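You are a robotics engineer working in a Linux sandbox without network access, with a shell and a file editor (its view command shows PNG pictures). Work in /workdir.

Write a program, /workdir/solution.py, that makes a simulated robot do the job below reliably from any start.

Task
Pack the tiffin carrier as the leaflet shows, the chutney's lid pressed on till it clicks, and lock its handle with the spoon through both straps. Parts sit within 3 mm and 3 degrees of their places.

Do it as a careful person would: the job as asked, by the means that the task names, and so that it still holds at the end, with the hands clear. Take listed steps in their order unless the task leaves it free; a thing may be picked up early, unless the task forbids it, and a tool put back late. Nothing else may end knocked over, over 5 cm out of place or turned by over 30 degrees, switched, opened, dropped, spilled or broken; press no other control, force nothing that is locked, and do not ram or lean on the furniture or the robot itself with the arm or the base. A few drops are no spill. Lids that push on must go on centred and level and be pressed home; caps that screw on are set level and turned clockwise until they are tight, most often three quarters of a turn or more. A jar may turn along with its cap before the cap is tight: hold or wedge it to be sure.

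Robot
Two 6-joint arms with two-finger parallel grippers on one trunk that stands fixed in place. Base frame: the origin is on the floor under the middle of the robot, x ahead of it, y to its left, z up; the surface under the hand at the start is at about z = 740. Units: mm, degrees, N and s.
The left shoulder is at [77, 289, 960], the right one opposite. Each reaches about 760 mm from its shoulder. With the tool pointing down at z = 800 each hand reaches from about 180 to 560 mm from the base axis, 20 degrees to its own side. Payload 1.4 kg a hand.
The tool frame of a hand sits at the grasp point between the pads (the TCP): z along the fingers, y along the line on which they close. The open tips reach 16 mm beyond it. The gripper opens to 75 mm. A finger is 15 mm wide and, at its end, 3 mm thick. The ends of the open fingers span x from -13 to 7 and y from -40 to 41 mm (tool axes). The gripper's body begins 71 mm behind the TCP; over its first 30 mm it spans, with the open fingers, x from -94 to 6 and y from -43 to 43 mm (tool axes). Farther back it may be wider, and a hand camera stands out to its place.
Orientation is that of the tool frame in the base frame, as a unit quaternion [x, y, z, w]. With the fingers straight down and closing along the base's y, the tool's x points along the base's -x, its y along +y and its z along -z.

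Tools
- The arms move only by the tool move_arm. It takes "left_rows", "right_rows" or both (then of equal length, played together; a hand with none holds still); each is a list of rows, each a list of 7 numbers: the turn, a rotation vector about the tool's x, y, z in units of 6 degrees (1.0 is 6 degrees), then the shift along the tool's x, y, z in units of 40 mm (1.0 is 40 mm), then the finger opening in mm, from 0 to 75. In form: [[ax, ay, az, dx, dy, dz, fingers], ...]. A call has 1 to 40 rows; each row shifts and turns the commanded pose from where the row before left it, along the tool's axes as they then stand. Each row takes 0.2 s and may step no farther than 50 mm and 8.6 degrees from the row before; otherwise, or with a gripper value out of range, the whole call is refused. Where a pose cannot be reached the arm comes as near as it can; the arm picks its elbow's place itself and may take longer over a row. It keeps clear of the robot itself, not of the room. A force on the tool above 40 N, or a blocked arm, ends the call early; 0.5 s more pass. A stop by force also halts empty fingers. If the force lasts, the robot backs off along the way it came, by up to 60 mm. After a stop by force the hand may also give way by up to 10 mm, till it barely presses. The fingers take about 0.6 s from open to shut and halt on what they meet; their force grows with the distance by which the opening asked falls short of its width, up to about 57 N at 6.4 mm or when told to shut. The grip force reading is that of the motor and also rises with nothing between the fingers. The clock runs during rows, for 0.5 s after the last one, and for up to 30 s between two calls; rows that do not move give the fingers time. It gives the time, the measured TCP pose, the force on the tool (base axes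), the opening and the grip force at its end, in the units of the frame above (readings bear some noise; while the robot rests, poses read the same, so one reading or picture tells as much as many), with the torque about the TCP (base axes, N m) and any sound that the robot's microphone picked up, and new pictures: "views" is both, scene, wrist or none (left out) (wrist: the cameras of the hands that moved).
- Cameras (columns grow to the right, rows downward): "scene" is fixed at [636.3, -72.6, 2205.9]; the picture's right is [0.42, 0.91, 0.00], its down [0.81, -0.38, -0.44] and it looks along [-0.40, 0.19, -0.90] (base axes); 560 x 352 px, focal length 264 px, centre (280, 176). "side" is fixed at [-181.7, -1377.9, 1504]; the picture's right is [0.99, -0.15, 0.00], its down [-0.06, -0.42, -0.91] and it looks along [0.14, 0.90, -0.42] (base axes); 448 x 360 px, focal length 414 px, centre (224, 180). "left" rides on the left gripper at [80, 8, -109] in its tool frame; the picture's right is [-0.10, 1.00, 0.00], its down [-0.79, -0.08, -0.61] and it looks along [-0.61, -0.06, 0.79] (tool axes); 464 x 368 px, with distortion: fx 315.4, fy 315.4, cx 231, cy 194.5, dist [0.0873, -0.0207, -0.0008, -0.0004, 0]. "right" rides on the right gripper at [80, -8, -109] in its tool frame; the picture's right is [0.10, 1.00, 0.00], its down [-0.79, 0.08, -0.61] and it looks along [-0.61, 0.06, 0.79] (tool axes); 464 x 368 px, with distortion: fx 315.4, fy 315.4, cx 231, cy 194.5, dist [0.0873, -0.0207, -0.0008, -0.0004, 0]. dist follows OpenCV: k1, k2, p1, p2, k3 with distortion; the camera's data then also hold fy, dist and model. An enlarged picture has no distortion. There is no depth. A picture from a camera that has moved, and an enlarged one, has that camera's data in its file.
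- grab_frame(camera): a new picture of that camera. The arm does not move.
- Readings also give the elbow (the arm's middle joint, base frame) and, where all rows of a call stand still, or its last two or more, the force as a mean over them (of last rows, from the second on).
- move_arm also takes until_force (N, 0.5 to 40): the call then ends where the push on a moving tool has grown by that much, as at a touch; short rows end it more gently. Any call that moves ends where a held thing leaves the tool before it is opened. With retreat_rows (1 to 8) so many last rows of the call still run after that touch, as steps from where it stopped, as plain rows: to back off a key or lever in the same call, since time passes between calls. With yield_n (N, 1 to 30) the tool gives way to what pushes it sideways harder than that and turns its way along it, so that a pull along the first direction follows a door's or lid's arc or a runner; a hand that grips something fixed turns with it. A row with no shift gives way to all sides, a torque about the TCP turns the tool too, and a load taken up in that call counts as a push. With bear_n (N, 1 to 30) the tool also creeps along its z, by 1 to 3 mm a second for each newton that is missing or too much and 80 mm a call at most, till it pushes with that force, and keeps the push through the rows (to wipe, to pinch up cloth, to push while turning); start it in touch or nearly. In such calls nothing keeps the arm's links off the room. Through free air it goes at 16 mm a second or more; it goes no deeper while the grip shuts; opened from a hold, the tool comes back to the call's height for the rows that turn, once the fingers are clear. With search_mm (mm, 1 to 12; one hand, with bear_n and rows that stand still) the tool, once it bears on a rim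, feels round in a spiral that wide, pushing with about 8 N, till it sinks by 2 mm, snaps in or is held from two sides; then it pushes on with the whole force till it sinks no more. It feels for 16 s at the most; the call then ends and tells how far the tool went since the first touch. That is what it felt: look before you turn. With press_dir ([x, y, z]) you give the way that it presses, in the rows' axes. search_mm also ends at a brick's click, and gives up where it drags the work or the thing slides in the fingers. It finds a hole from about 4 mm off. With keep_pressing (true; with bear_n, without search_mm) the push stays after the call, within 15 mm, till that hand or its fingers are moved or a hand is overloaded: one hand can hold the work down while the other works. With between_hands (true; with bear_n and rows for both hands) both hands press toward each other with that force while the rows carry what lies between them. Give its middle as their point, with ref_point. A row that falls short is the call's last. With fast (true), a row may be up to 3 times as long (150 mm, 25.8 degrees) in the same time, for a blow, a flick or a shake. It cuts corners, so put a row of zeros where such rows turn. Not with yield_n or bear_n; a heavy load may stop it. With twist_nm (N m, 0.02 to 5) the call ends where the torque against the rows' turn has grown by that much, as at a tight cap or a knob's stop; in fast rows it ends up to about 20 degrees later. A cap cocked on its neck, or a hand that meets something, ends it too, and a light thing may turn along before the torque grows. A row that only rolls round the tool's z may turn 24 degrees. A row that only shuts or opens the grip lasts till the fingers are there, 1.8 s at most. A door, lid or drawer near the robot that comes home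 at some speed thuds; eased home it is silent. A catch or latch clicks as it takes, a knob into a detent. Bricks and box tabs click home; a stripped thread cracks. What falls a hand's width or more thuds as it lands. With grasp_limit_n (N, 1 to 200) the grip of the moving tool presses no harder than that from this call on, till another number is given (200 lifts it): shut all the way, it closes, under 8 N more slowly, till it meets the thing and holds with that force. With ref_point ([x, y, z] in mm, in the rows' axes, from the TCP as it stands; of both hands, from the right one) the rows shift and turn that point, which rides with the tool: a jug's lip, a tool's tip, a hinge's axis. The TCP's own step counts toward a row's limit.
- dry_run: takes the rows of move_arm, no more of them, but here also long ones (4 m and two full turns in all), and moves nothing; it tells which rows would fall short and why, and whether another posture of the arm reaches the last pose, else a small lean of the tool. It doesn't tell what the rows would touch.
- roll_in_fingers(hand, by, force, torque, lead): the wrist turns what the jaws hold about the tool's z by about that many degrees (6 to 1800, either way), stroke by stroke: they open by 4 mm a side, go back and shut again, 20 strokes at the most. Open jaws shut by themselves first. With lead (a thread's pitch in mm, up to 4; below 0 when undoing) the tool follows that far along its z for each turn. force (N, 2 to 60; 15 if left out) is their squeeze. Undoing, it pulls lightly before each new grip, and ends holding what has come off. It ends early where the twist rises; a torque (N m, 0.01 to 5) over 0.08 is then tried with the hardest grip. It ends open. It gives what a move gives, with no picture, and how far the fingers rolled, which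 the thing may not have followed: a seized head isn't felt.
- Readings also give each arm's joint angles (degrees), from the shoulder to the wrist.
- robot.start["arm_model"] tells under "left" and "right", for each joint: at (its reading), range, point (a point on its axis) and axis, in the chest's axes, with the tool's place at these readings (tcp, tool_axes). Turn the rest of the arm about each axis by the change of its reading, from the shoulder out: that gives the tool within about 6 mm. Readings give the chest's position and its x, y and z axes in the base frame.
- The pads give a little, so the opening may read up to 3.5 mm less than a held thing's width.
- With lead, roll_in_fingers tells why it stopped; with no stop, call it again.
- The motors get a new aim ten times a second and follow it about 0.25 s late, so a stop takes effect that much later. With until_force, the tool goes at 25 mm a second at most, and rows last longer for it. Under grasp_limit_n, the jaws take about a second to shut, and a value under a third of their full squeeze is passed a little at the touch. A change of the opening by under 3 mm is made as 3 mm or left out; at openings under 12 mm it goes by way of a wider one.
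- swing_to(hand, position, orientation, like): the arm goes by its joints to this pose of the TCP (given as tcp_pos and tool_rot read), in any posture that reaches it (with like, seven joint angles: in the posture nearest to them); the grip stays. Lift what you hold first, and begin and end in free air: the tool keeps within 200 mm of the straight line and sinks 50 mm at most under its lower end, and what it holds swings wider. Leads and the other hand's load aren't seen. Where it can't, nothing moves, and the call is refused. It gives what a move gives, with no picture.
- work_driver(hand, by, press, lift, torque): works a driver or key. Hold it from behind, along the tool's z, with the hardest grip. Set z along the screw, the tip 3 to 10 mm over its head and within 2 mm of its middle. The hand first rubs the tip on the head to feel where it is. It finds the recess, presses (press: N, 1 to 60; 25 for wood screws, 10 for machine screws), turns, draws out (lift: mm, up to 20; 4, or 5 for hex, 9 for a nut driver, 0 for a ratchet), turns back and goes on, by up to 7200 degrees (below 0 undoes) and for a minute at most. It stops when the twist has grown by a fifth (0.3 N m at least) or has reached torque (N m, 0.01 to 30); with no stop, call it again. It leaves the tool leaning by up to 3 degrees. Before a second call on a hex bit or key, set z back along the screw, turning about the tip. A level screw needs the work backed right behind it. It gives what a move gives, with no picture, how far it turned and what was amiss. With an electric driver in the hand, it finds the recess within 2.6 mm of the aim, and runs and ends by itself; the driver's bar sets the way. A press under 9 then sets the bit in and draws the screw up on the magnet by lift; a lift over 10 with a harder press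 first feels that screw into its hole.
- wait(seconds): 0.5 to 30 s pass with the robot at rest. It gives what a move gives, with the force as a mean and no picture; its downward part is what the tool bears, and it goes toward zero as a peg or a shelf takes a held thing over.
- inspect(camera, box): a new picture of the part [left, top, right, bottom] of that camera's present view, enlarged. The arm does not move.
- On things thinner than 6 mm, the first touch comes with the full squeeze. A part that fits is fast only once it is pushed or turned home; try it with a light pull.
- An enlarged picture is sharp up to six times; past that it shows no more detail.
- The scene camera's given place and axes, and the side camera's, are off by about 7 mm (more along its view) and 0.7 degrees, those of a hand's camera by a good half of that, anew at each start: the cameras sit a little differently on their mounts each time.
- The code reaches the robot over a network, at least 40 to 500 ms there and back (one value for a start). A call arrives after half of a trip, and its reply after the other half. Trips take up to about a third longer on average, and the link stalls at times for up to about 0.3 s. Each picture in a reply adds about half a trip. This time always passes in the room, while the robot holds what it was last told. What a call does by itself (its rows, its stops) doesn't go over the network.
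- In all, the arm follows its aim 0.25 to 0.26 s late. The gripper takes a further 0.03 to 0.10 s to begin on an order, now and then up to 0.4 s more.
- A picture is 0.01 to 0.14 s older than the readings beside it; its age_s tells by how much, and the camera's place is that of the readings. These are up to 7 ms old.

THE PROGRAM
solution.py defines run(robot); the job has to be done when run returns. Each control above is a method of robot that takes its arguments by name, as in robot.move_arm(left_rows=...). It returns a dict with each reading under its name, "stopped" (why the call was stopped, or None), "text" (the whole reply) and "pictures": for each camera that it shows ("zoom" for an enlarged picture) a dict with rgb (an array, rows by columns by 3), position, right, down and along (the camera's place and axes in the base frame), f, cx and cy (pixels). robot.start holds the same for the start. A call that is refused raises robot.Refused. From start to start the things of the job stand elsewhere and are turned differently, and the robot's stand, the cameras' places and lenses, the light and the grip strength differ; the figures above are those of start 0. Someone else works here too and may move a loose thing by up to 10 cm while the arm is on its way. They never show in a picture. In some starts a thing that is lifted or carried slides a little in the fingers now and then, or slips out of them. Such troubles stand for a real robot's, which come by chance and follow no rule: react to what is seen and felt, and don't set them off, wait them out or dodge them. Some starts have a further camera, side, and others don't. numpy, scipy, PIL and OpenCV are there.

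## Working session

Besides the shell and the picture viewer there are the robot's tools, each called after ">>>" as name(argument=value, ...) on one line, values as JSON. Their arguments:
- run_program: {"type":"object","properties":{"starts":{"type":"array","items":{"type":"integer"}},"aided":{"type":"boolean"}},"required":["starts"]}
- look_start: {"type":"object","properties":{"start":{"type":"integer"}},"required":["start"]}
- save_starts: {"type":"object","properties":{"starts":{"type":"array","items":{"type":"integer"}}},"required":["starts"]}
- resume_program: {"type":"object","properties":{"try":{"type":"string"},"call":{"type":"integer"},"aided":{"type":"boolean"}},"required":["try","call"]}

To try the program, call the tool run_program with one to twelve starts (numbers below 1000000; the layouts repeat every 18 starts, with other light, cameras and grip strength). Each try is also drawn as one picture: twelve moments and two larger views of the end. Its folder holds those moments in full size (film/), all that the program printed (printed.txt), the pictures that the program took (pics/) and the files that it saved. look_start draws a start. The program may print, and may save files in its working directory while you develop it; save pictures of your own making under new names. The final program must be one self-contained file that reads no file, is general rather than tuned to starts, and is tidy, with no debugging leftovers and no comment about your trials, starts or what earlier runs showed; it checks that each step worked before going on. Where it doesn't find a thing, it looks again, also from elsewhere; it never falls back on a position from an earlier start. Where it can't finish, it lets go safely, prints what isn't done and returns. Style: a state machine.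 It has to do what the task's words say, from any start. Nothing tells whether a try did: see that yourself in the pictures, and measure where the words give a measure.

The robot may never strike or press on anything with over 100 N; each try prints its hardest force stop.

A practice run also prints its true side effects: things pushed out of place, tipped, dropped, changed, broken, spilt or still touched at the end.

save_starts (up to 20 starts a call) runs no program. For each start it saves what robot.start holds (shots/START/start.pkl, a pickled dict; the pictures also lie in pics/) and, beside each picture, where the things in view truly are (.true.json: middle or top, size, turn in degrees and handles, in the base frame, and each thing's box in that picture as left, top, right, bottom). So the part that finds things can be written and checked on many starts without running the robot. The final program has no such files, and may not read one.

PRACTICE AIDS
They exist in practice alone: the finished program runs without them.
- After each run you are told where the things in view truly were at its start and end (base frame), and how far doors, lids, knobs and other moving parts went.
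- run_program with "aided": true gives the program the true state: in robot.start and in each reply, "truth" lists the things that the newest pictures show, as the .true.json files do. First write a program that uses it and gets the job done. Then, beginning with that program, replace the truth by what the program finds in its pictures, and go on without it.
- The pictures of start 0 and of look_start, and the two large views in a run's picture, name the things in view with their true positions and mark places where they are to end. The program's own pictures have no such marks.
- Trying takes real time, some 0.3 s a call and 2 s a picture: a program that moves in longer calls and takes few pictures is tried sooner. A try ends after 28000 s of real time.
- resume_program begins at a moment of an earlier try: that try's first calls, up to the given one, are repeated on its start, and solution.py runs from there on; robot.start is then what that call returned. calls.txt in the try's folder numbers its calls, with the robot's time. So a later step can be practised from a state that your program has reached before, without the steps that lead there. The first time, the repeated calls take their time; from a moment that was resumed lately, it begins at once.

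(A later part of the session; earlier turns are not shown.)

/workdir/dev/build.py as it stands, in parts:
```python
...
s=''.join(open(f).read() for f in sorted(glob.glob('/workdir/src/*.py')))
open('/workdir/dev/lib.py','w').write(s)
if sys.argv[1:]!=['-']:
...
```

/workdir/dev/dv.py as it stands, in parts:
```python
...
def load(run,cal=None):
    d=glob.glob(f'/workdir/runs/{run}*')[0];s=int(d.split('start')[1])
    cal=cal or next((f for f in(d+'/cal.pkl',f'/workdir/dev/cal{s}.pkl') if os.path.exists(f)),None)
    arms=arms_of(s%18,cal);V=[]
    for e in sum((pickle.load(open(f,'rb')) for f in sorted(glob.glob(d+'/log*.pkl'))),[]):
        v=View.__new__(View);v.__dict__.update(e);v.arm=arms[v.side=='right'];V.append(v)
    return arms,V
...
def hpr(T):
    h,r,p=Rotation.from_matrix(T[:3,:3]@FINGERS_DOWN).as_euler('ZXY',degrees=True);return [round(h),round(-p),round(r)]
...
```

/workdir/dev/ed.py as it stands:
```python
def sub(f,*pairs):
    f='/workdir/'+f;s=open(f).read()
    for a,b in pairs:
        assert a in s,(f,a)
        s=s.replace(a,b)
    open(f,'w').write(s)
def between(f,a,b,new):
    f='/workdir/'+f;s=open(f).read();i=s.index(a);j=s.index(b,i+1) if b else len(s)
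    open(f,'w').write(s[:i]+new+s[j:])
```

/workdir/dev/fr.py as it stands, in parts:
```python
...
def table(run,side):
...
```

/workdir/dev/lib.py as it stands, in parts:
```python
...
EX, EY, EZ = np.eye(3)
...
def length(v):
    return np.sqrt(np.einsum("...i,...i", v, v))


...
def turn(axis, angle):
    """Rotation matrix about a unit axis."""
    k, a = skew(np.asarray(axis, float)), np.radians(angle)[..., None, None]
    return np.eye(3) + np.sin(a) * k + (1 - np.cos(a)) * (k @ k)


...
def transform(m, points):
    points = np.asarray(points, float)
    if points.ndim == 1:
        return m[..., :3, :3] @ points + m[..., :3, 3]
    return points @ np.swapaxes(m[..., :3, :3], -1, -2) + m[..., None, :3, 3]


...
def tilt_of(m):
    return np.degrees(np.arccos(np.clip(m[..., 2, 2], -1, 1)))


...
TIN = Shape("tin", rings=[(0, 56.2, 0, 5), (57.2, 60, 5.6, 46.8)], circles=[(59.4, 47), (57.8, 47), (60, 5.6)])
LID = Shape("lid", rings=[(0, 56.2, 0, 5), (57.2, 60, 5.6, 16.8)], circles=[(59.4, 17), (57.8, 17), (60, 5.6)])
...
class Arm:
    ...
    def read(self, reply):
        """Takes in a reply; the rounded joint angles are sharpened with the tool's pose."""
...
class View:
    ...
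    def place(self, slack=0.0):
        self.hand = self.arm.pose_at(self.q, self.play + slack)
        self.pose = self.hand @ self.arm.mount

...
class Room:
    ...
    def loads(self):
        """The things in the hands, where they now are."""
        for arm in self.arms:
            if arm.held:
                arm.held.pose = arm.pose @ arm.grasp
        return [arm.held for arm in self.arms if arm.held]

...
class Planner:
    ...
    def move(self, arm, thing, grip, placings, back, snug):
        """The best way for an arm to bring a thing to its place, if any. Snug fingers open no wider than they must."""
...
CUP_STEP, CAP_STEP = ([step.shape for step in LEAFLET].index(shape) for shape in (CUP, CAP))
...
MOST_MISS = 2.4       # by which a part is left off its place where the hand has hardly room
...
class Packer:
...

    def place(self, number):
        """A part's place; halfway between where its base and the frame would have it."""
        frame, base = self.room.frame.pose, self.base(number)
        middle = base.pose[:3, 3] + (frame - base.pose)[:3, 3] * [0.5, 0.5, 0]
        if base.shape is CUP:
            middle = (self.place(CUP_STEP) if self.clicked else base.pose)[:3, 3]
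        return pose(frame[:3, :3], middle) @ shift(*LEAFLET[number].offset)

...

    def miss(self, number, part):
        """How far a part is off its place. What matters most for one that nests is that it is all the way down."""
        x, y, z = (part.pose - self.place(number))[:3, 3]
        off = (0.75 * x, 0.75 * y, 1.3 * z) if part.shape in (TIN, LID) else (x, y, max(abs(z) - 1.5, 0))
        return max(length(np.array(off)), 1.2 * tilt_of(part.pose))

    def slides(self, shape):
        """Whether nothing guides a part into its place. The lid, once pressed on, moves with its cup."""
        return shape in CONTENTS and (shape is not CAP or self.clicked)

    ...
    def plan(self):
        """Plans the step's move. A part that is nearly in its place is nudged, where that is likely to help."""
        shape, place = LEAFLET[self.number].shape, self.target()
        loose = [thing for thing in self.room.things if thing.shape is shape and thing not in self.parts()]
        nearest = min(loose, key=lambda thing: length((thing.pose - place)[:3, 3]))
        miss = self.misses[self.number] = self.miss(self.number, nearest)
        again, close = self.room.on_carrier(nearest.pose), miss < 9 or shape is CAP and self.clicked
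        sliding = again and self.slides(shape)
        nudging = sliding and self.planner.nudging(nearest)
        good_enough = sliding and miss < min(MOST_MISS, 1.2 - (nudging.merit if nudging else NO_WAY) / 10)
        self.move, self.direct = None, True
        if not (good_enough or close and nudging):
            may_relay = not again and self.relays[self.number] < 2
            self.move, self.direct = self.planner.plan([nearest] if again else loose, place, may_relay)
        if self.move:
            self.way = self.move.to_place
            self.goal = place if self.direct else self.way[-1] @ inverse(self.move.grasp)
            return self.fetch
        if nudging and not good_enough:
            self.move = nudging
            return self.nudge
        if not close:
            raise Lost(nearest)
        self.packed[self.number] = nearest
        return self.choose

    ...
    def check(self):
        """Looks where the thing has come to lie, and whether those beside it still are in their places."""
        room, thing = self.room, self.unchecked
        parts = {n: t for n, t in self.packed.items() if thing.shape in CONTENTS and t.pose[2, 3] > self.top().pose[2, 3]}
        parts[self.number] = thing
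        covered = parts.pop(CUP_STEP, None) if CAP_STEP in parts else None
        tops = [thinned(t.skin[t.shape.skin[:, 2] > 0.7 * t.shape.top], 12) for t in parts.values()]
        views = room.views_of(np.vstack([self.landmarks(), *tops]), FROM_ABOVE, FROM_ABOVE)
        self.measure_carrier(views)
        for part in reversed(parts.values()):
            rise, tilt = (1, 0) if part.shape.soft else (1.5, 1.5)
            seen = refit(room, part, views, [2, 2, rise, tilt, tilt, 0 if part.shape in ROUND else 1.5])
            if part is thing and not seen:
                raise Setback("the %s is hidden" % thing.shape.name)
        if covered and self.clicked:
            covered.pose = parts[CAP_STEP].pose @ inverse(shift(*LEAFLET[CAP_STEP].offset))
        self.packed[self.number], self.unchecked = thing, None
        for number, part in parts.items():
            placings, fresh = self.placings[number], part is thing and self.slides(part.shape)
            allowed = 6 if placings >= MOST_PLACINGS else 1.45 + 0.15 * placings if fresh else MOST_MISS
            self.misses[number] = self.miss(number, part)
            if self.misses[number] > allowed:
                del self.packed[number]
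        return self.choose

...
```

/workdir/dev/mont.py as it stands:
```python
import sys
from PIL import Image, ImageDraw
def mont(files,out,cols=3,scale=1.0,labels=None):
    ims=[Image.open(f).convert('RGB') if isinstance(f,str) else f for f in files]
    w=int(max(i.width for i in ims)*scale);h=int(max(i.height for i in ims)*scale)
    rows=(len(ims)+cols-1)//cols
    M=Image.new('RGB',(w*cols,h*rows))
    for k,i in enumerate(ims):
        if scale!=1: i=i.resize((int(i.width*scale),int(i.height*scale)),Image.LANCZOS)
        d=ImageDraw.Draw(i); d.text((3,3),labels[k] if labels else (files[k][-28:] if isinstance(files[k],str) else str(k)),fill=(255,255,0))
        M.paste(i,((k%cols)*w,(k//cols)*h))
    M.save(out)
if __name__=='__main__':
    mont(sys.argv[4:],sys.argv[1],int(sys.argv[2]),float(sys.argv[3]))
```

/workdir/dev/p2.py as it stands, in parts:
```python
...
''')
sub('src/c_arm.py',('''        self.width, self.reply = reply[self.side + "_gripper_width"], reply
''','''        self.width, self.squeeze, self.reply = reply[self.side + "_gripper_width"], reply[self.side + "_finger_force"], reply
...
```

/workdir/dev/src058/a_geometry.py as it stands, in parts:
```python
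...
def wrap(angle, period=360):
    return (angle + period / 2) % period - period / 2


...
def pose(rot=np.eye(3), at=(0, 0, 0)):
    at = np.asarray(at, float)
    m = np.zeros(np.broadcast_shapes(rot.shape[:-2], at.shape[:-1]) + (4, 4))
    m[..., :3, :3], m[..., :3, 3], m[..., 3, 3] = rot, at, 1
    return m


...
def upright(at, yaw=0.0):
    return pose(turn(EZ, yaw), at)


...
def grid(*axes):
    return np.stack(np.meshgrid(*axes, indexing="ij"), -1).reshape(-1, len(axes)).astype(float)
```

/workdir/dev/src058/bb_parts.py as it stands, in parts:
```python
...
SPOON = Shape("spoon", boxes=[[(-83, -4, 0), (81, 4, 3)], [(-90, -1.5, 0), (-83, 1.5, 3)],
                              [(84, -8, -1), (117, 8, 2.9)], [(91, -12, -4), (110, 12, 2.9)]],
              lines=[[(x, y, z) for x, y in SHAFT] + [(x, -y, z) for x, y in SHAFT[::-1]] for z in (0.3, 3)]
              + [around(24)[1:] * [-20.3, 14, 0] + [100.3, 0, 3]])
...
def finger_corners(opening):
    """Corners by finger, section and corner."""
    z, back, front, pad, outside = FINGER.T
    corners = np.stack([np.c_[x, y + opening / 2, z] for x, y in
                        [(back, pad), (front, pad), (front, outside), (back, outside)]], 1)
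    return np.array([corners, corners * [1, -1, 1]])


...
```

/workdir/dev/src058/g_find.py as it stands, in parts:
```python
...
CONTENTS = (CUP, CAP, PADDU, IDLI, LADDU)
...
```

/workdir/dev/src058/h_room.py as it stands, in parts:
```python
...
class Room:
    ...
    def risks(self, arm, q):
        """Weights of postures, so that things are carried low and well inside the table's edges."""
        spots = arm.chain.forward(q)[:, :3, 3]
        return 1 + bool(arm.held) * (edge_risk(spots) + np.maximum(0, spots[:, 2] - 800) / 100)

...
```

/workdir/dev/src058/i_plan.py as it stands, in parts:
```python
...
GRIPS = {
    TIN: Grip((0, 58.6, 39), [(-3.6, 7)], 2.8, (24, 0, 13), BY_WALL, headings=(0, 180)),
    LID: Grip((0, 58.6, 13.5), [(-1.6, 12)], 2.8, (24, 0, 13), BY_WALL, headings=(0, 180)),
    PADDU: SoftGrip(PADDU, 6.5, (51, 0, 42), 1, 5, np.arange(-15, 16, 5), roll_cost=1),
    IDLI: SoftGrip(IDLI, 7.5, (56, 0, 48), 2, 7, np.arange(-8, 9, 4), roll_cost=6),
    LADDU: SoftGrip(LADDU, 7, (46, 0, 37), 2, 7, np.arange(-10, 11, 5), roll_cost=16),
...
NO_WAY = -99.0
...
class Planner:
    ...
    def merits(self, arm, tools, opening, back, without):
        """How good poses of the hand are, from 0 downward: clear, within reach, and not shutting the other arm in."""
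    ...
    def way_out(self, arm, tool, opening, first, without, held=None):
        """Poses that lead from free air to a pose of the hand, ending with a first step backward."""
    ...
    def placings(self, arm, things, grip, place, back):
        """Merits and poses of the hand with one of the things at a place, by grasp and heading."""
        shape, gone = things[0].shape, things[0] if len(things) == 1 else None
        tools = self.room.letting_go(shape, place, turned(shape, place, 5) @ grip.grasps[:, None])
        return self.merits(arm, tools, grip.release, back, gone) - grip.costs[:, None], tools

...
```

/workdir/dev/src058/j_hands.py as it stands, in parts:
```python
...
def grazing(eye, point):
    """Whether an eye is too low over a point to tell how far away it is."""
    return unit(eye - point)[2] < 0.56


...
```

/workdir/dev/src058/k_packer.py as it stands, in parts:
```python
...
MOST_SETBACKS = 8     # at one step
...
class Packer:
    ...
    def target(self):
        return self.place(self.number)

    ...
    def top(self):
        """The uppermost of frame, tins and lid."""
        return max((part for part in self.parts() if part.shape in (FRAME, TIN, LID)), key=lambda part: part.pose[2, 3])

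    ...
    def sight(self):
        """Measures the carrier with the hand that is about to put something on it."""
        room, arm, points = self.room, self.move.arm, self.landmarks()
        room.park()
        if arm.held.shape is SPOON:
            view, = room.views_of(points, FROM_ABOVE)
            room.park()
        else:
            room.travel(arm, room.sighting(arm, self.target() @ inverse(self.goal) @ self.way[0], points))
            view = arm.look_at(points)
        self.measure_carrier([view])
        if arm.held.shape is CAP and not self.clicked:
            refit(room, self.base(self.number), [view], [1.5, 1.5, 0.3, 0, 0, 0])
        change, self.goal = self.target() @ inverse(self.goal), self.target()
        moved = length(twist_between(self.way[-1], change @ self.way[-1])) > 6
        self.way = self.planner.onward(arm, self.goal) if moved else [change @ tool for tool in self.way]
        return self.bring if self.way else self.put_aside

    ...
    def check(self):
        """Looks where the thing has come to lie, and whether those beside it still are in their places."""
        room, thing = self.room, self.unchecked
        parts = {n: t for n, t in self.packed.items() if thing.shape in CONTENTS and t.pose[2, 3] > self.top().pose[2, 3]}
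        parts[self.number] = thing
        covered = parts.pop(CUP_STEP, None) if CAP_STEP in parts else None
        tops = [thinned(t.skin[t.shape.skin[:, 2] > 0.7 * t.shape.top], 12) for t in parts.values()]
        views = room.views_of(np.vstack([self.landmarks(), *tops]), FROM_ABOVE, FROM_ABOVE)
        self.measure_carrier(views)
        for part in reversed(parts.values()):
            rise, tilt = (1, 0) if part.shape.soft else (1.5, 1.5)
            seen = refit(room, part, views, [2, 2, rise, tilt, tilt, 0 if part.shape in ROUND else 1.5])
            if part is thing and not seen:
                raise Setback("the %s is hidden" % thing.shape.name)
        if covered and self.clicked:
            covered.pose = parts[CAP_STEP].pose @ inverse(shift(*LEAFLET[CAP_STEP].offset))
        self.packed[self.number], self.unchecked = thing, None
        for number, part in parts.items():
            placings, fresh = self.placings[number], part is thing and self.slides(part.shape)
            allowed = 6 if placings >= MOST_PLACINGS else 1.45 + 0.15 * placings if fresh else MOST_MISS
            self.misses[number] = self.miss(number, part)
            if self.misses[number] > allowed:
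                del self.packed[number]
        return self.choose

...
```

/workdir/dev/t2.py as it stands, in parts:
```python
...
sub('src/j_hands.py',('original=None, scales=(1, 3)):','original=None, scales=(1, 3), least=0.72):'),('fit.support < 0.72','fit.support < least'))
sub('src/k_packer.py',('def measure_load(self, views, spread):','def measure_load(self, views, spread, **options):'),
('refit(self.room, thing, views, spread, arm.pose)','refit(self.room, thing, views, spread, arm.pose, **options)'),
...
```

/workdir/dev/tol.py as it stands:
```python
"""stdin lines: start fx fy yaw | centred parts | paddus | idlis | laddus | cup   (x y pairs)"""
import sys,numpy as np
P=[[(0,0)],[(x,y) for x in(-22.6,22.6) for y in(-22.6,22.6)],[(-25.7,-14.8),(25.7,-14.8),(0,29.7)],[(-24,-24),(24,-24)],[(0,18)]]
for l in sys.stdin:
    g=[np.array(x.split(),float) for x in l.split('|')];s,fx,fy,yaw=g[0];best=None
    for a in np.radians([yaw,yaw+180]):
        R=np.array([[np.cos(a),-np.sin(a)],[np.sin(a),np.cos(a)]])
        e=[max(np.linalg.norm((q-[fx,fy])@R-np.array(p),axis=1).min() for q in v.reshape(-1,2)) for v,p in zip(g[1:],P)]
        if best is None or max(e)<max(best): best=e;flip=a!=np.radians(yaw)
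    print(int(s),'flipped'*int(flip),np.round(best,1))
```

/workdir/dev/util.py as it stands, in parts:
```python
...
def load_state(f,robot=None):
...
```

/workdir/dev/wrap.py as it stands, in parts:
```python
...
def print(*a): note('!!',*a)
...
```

```bash
cd /workdir && export OMP_NUM_THREADS=1 OPENBLAS_NUM_THREADS=1 && cat > dev/acc2.py <<'E'
"""error budget per shape: rms of (set, open, result, result-set in hand axes)"""
from dv import *
np.set_printoptions(precision=1,sign='+',floatmode='fixed')
R={}
for d in sorted(sum((glob.glob(f'/workdir/runs/{r}*') for r in sys.argv[1:]),[])):
    fs=sorted(glob.glob(d+'/state*'),key=lambda f:(int(os.path.basename(f)[5:9]),os.path.getmtime(f)));calls=pickle.load(open(d+'/calls.pkl','rb'));c0=int(os.path.basename(fs[0])[5:9])
    for i,f in enumerate(fs):
        if not f.endswith('release.pkl'): continue
        p,_=load_state(f);a=p.move.arm
        if not p.direct: continue
        n=int(os.path.basename(f)[5:9]);t,=p.room.loads();pl=p.place(p.number);m=t.shape.middle*EZ*t.shape.soft;e0=transform(t.pose,m)-transform(pl,m)
        a.read(calls[n-c0][2]);t,=p.room.loads();e1=transform(t.pose,m)-transform(pl,m)
        nx=[g for g in fs[i+1:] if g.endswith('check.pkl')]
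        if not nx: continue
        m=int(os.path.basename(nx[0])[5:9]);nx=[g for g in fs if int(os.path.basename(g)[5:9])>m]
        q,_=load_state(nx[0]);e2=(q.move.thing.pose-q.place(p.number))[:3,3]
        h=hpr(a.pose);Rr=turn(EZ,h[0])
        k=t.shape.name+(' first' if p.number==0 else '')+(' nudge' if any(g.endswith('nudge.pkl') for g in fs[i-1:i]) else '')
        R.setdefault(k,[]).append([(v@Rr)[:2] for v in (e0,e1-e0,e2-e1,e2)])
for k,v in R.items():
    v=np.array(v);print(k,len(v),*['%s %s %s'%(n,np.median(v[:,j],0),(1.48*np.median(abs(v[:,j]-np.median(v[:,j],0)),0))) for j,n in enumerate(('set','open','rest','res'))])
E
cd dev && python3 acc2.py 056 058
```

```text
tin first 24 set [+0.3 +0.2] [+0.4 +0.7] open [+0.0 +0.0] [+0.2 +0.4] rest [+0.2 -0.4] [+0.7 +0.7] res [+0.8 -0.2] [+0.5 +0.7]
paddu 96 set [-0.0 +0.0] [+0.3 +0.3] open [-0.0 +0.0] [+0.2 +0.1] rest [+0.2 -0.2] [+0.9 +0.7] res [+0.2 -0.1] [+0.8 +0.7]
tin 49 set [+0.4 +0.3] [+0.4 +0.4] open [+0.1 +0.1] [+0.3 +0.3] rest [-0.2 -0.4] [+0.6 +1.1] res [+0.3 +0.1] [+0.6 +0.8]
idli 72 set [-0.0 +0.0] [+0.3 +0.3] open [-0.0 +0.0] [+0.2 +0.2] rest [+0.3 -0.0] [+1.2 +0.9] res [+0.3 +0.1] [+0.9 +0.8]
chutney cup 24 set [+0.3 -0.1] [+0.5 +0.6] open [-0.0 +0.1] [+0.5 +0.2] rest [-0.2 +0.3] [+0.7 +0.5] res [+0.2 -0.1] [+1.0 +0.8]
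laddu 48 set [-0.0 -0.1] [+0.2 +0.2] open [-0.0 -0.0] [+0.1 +0.3] rest [+0.3 +0.2] [+0.4 +0.8] res [+0.3 +0.1] [+0.7 +0.6]
chutney lid 25 set [+0.8 -0.2] [+0.8 +0.5] open [-0.1 +0.1] [+0.5 +0.2] rest [-0.6 -0.0] [+0.7 +0.7] res [-0.1 -0.1] [+1.2 +0.7]
lid 24 set [-0.1 -0.1] [+0.4 +0.6] open [-0.0 +0.0] [+0.1 +0.4] rest [-0.2 +0.4] [+0.5 +0.6] res [-0.2 -0.3] [+0.7 +0.7]
handle 26 set [+0.1 +0.7] [+0.5 +0.5] open [+0.1 +0.0] [+0.2 +0.2] rest [-0.3 -0.3] [+0.7 +0.5] res [+0.1 +0.5] [+0.7 +0.7]
spoon 25 set [+0.2 -0.1] [+0.3 +0.6] open [+0.0 -0.0] [+0.2 +0.4] rest [-0.6 +0.2] [+0.7 +0.7] res [-0.3 -0.1] [+0.9 +0.8]
paddu nudge 17 set [+0.2 +0.2] [+0.6 +0.9] open [-0.0 +0.1] [+0.5 +0.3] rest [+0.3 +0.5] [+0.6 +1.2] res [+0.3 +0.4] [+0.6 +0.7]
idli nudge 13 set [+0.0 +0.2] [+0.7 +1.0] open [+0.0 -0.0] [+0.3 +0.2] rest [-0.0 -0.2] [+0.7 +0.9] res [-0.1 -0.2] [+0.2 +0.7]
chutney lid nudge 16 set [+0.7 +0.4] [+0.7 +0.9] open [+0.0 +0.0] [+0.4 +0.2] rest [-0.6 +0.1] [+1.0 +0.7] res [+0.1 +0.3] [+0.4 +0.8]
laddu nudge 7 set [-0.0 -0.1] [+1.1 +0.2] open [-0.1 -0.0] [+0.4 +0.1] rest [-0.1 +0.0] [+0.9 +1.2] res [-0.5 +0.5] [+0.7 +0.7]
chutney cup nudge 6 set [+0.4 -0.8] [+1.3 +0.4] open [+0.2 +0.0] [+0.2 +0.5] rest [+0.1 +0.6] [+0.8 +0.2] res [+0.4 -0.1] [+0.4 +0.9]
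```

```bash
cd /workdir && cat > /tmp/e.py <<'E'
import sys; sys.path.insert(0,'/workdir/dev')
from ed import *
sub('src/k_packer.py',
('''    def place(self, number):
        """A part's place; halfway between where its base and the frame would have it."""''',
'''    def place(self, number, share=0.65):
        """A part's place; some share of the way from where its base to where the frame would have it."""'''),
('[0.5, 0.5, 0]','[share, share, 0]'),('self.place(CUP_STEP) if','self.place(CUP_STEP, share) if'),
('min(MOST_MISS, 1.2 - (','min(MOST_MISS, 1.5 - ('),('1.45 + 0.15 * placings','1.8 + 0.1 * placings'))
between('src/k_packer.py','    def miss(self','    def slides','''    def miss(self, number, part):
        """How far a part is off its place, on its base or in the frame. One that nests has to be all the way down."""
        on_base, in_frame = ((part.pose - self.place(number, share))[:3, 3] for share in (0, 1))
        aside, height = max(length(on_base[:2]) - 0.4, length(in_frame[:2])), abs(on_base[2])
        off = max(0.9 * aside, 1.45 * height) if part.shape in (TIN, LID) else np.hypot(aside, max(height - 1.5, 0))
        return max(off, tilt_of(part.pose))

''')
E
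python3 /tmp/e.py; awk 'length>120 {print FILENAME":"FNR": "$0}' src/*.py; python3 dev/build.py - ; cat > dev/unused.py <<'E'
import ast,collections
s=open('/workdir/dev/lib.py').read();t=ast.parse(s)
use=collections.Counter(n.id if isinstance(n,ast.Name) else n.attr for n in ast.walk(t) if isinstance(n,(ast.Name,ast.Attribute)) and isinstance(n.ctx,ast.Load))
for n in ast.walk(t):
    if isinstance(n,(ast.FunctionDef,ast.ClassDef)) and not use[n.name]: print('def',n.name)
    if isinstance(n,ast.Attribute) and isinstance(n.ctx,ast.Store) and not use[n.attr]: print('attr',n.attr)
    if isinstance(n,ast.Name) and isinstance(n.ctx,ast.Store) and not use[n.id] and n.id!='_': print('name',n.id)
    if isinstance(n,ast.alias) and not use[n.asname or n.name]: print('import',n.name)
    if isinstance(n,ast.FunctionDef):
        L={m.id for m in ast.walk(n) if isinstance(m,ast.Name) and isinstance(m.ctx,ast.Load)}
        for v in {m.id for m in ast.walk(n) if isinstance(m,ast.Name) and isinstance(m.ctx,ast.Store)}|{a.arg for a in n.args.args}:
            if v not in L and v not in('_','self'): print('local',n.name,v)
E
python3 dev/unused.py | grep -v __init__; sed -n 1,32p src/a_geometry.py; grep -n -i "open(\|pickle\|start [0-9]\|debug\|trial\|todo\|print(" dev/lib.py
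```

```text
src/bb_parts.py:29:                    [(66.8, -17, 0), (74.5, 17, 3)], [(60.2, 12.4, 0), (66.8, 17, 3)], [(60.2, -17, 0), (66.8, -12.4, 3)]]),
src/bb_parts.py:81:                       grid([70, 104], [-28, 28], [-102, -136]), finger_corners(opening)[:, [0, 2, 4, 7, 8]].reshape(-1, 3)])
src/g_find.py:126:     scores = cv2.filter2D(np.float32(field).reshape(len(xs), -1), -1, ring - ring.mean(), borderType=cv2.BORDER_CONSTANT)
src/h_room.py:150:         lengths = [length(np.diff(path, axis=0) * [1, 1, 0.7, 0.4, 0.4, 0.2]) @ self.risks(arm, path[1:]) for path in paths]
src/i_plan.py:12:     def __init__(self, point, spots, width, openings, slack, force=200, headings=(0,), rolls=(0,), roll_cost=1.0, floor=0.5):
src/i_plan.py:34:         super().__init__(shape.middle, spots, 2 * shape.radius, openings, AS_BALL, force, rolls=rolls, roll_cost=roll_cost, floor=-0.4)
src/i_plan.py:57:     HANDLE: Grip((0, 0, 38), [(-4, 6)], 18, (40, 8, 32), (1, 0.3, 1, 1.5, 1, 0.4), rolls=np.arange(-60, 61, 10), roll_cost=0.15),
src/i_plan.py:138:             way = merits.flat[i] > NO_WAY and self.way_out(arm, tools.reshape(-1, 4, 4)[i], opening, back, without, held)
src/i_plan.py:162:         """A move, if any, that takes hold of a thing in a tin; with the pads' very corners where there is little room."""
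src/i_plan.py:207:             moves += filter(None, [self.move(arm, thing, grip, placings[arm], back, snug) for arm in placings for thing in things])
src/j_hands.py:21:     shape, others, fits = thing.shape, [other for other in room.things + room.loads() if other not in (thing, original)], []
src/k_packer.py:170:             return max(self.planner.placings(arm, [spoon], GRIPS[SPOON], place, back)[0].max() for arm in self.arms) - 1.5 * at[1, 0]
src/k_packer.py:312:         watched = not into_tin or self.placings[self.number] or grazing((self.way[-1] @ arm.mount)[:3, 3], self.way[-1][:3, 3])
src/k_packer.py:331:         thing.pose = upright([*transform(thing.pose, thing.shape.middle * EZ)[:2], level], heading_of(thing.pose[:3, 0]))
src/k_packer.py:411:         parts = {n: t for n, t in self.packed.items() if thing.shape in CONTENTS and t.pose[2, 3] > self.top().pose[2, 3]}
src/k_packer.py:462:             self.way = self.direct and count % 3 and count < MOST_SETBACKS and self.planner.onward(self.move.arm, self.goal)
src/k_packer.py:487:         """Looks for a thing around where it last was and in the carrier, then all over the table, then at what resembles it."""
def wrap
def on_level
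"""Packs a tiffin carrier as its leaflet shows and locks the handle with the spoon."""
import itertools
from collections import Counter
from contextlib import contextmanager, suppress
from functools import cached_property, reduce
from typing import NamedTuple

import cv2
import numpy as np
from scipy import ndimage
from scipy.spatial.transform import Rotation


class Setback(Exception):
    """A step did not work out and has to be taken up afresh."""


# ----------------------------------------------------------------------------------------------
# Geometry (mm and degrees; poses are 4 x 4 matrices, and most functions also take stacks of them)
# ----------------------------------------------------------------------------------------------

EX, EY, EZ = np.eye(3)
FINGERS_DOWN = np.diag([-1.0, 1.0, -1.0])
TABLE_Z = 740.0


def length(v):
    return np.sqrt(np.einsum("...i,...i", v, v))


def unit(v):
    return v / np.maximum(length(v), 1e-12)[..., None]
556:            trial = np.linalg.solve(part.T @ part + 1e-3 * np.eye(6), part.T @ miss)
557:            cost = np.sum((miss - part @ trial) ** 2) + 0.5 * np.trace(part @ jitter @ part.T)
559:                best, step = cost, trial
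1931:            print("Setback:", setback)
2349:        print("Not done: " + ", ".join(undone) if undone else "The carrier is packed and locked.")
```

```bash
cd /workdir && grep -n -A4 "def wrap\|def on_level" src/*.py; sed -n 27,30p src/bb_parts.py; sed -n 78,82p src/bb_parts.py; sed -n 124,127p src/g_find.py; sed -n 149,152p src/h_room.py; sed -n 134,140p src/i_plan.py; sed -n 203,209p src/i_plan.py
```

```text
src/a_geometry.py:35:def wrap(angle, period=360):
src/a_geometry.py-36-    return (angle + period / 2) % period - period / 2
src/a_geometry.py-37-
src/a_geometry.py-38-
src/a_geometry.py-39-def skew(v):
--
src/d_view.py:64:    def on_level(self, pixels, z):
src/d_view.py-65-        rays, eye = self.rays(pixels), self.pose[:3, 3]
src/d_view.py-66-        return eye + rays * ((z - eye[2]) / np.minimum(rays[:, 2:], -1e-3))
src/d_view.py-67-
src/d_view.py-68-    def shows(self, pixels, border=2):
HANDLE = Shape("handle",
               boxes=[[(-60.2, -17, 0), (60.2, 17, 3)]] + both_ends([
                   [(66.8, -17, 0), (74.5, 17, 3)], [(60.2, 12.4, 0), (66.8, 17, 3)], [(60.2, -17, 0), (66.8, -12.4, 3)]]),
               rods=[[(-38, 0, 38), (38, 0, 38), 9]] + both_ends(
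def hand_points(opening):
    """A coarse cloud of points on the hand."""
    return np.vstack([grid([-94, -43, 8], [-43, 0, 43], [-63, -101, -150]), grid([-80, -10], [-35, 35], [-200]),
                      grid([70, 104], [-28, 28], [-102, -136]), finger_corners(opening)[:, [0, 2, 4, 7, 8]].reshape(-1, 3)])

        field += sample(np.float32(slope**2 / (slope**2 + 9)), view.project(spots)) * view.shows(view.project(spots))
    ring = np.float32(np.abs(1.5 * np.hypot(*np.ogrid[-45:46, -45:46]) - 59) < 2)
    scores = cv2.filter2D(np.float32(field).reshape(len(xs), -1), -1, ring - ring.mean(), borderType=cv2.BORDER_CONSTANT)
    peaks = np.flatnonzero(scores == ndimage.maximum_filter(scores, 13))
        paths = [joint_path([ends[0], *vias, goal], np.clip(at_ends.min() / 6, 0.8, 2.5)) for vias in routes]
        lengths = [length(np.diff(path, axis=0) * [1, 1, 0.7, 0.4, 0.4, 0.2]) @ self.risks(arm, path[1:]) for path in paths]
        for wanted, most_tilt in ((30, 14), (16, 25)):
            for i in np.argsort(lengths):
        """The merit of the best of some poses of the hand, and the way there, if any."""
        merits = self.merits(arm, tools, opening, back, without) - costs
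        held = arm.held and Thing(arm.held.shape, arm.grasp)
        for i in np.argsort(-merits, axis=None)[:30]:
            way = merits.flat[i] > NO_WAY and self.way_out(arm, tools.reshape(-1, 4, 4)[i], opening, back, without, held)
            if way:
                return merits.flat[i], way

    def best_move(self, things, grip, placings, back):
        moves, roomy = [], max(merits.max() for merits, _ in placings.values()) - 5
        for snug in (True,) if self.room.on_carrier(things[0].pose) else (False, True):
            moves += filter(None, [self.move(arm, thing, grip, placings[arm], back, snug) for arm in placings for thing in things])
            if any(move.merit > roomy for move in moves):
                break
```

```bash
cd /workdir && cat > /tmp/e.py <<'E'
import sys; sys.path.insert(0,'/workdir/dev')
from ed import *
between('src/a_geometry.py','def wrap(','def skew','')
between('src/d_view.py','    def on_level','    def shows','')
sub('src/bb_parts.py',('[(66.8, -17, 0), (74.5, 17, 3)], [(60.2, 12.4','[(66.8, -17, 0), (74.5, 17, 3)],\n                   [(60.2, 12.4'),
('''    return np.vstack([grid([-94, -43, 8], [-43, 0, 43], [-63, -101, -150]), grid([-80, -10], [-35, 35], [-200]),
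                      grid([70, 104], [-28, 28], [-102, -136]), finger_corners(opening)[:, [0, 2, 4, 7, 8]].reshape(-1, 3)])
''','''    body, wrist = grid([-94, -43, 8], [-43, 0, 43], [-63, -101, -150]), grid([-80, -10], [-35, 35], [-200])
    camera = grid([70, 104], [-28, 28], [-102, -136])
    return np.vstack([body, wrist, camera, finger_corners(opening)[:, [0, 2, 4, 7, 8]].reshape(-1, 3)])
'''))
sub('src/g_find.py',('ring - ring.mean(), borderType','ring - ring.mean(),\n                          borderType'))
sub('src/h_room.py',('self.risks(arm, path[1:]) for path in paths]','self.risks(arm, path[1:])\n                   for path in paths]'))
sub('src/c_arm.py',('trial','candidate'))
sub('src/i_plan.py',('force=200, headings=(0,), rolls','force=200,\n                 headings=(0,), rolls'),
('AS_BALL, force, rolls=rolls','AS_BALL, force,\n                         rolls=rolls'),
('(1, 0.3, 1, 1.5, 1, 0.4), rolls','(1, 0.3, 1, 1.5, 1, 0.4),\n                 rolls'),
('''            way = merits.flat[i] > NO_WAY and self.way_out(arm, tools.reshape(-1, 4, 4)[i], opening''','''            tool = tools.reshape(-1, 4, 4)[i]
            way = merits.flat[i] > NO_WAY and self.way_out(arm, tool, opening'''),
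("with the pads' very corners where there is little room.","with the pads' corners where room is short."),
('''back, snug) for arm in placings for thing''','''back, snug)
                                   for arm in placings for thing'''))
sub('src/j_hands.py',('''    shape, others, fits = thing.shape, [other for other in room.things + room.loads() if other not in (thing, original)], []
''','''    shape, fits = thing.shape, []
    others = [other for other in room.things + room.loads() if other not in (thing, original)]
'''))
sub('src/k_packer.py',('''            return max(self.planner.placings(arm, [spoon], GRIPS[SPOON], place, back)[0].max() for arm in self.arms) - 1.5 * at[1, 0]
''','''            merits = [self.planner.placings(arm, [spoon], GRIPS[SPOON], place, back)[0].max() for arm in self.arms]
            return max(merits) - 1.5 * at[1, 0]
'''),
('''        watched = not into_tin or self.placings[self.number] or grazing((self.way[-1] @ arm.mount)[:3, 3], self.way[-1][:3, 3])
''','''        own_eye = (self.way[-1] @ arm.mount)[:3, 3]
        watched = not into_tin or self.placings[self.number] or grazing(own_eye, self.way[-1][:3, 3])
'''),
('''        thing.pose = upright([*transform(thing.pose, thing.shape.middle * EZ)[:2], level], heading_of''','''        x, y, _ = transform(thing.pose, thing.shape.middle * EZ)
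        thing.pose = upright([x, y, level], heading_of'''),
('''        room, thing = self.room, self.unchecked
        parts = {n: t for n, t in self.packed.items() if thing.shape in CONTENTS and t.pose[2, 3] > self.top().pose[2, 3]}
''','''        room, thing, level = self.room, self.unchecked, self.top().pose[2, 3]
        parts = {n: t for n, t in self.packed.items() if thing.shape in CONTENTS and t.pose[2, 3] > level}
'''),
('''            self.goal = self.target()
            self.way = self.direct and count % 3 and count < MOST_SETBACKS and self.planner''','''            self.goal, going_on = self.target(), self.direct and count % 3 and count < MOST_SETBACKS
            self.way = going_on and self.planner'''),
('''"""Looks for a thing around where it last was and in the carrier, then all over the table, then at what resembles it."""''',
'''"""Looks for a thing around where it last was, then in the carrier, then all over the table."""'''))
E
python3 /tmp/e.py; awk 'length>120 {print FILENAME":"FNR": "$0}' src/*.py; grep -n "wrap(" dev/util.py dev/e9.py dev/wrap.py dev/dv.py | head; python3 dev/build.py && python3 -m py_compile solution.py && python3 dev/unused.py | grep -v __init__; wc solution.py; cp -r src dev/src059; python3 -c "import solution"; tail -5 solution.py
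```

```text
  2358  14824 124155 solution.py
        print("Not done: " + ", ".join(undone) if undone else "The carrier is packed and locked.")


def run(robot):
    Packer(robot).run()
```

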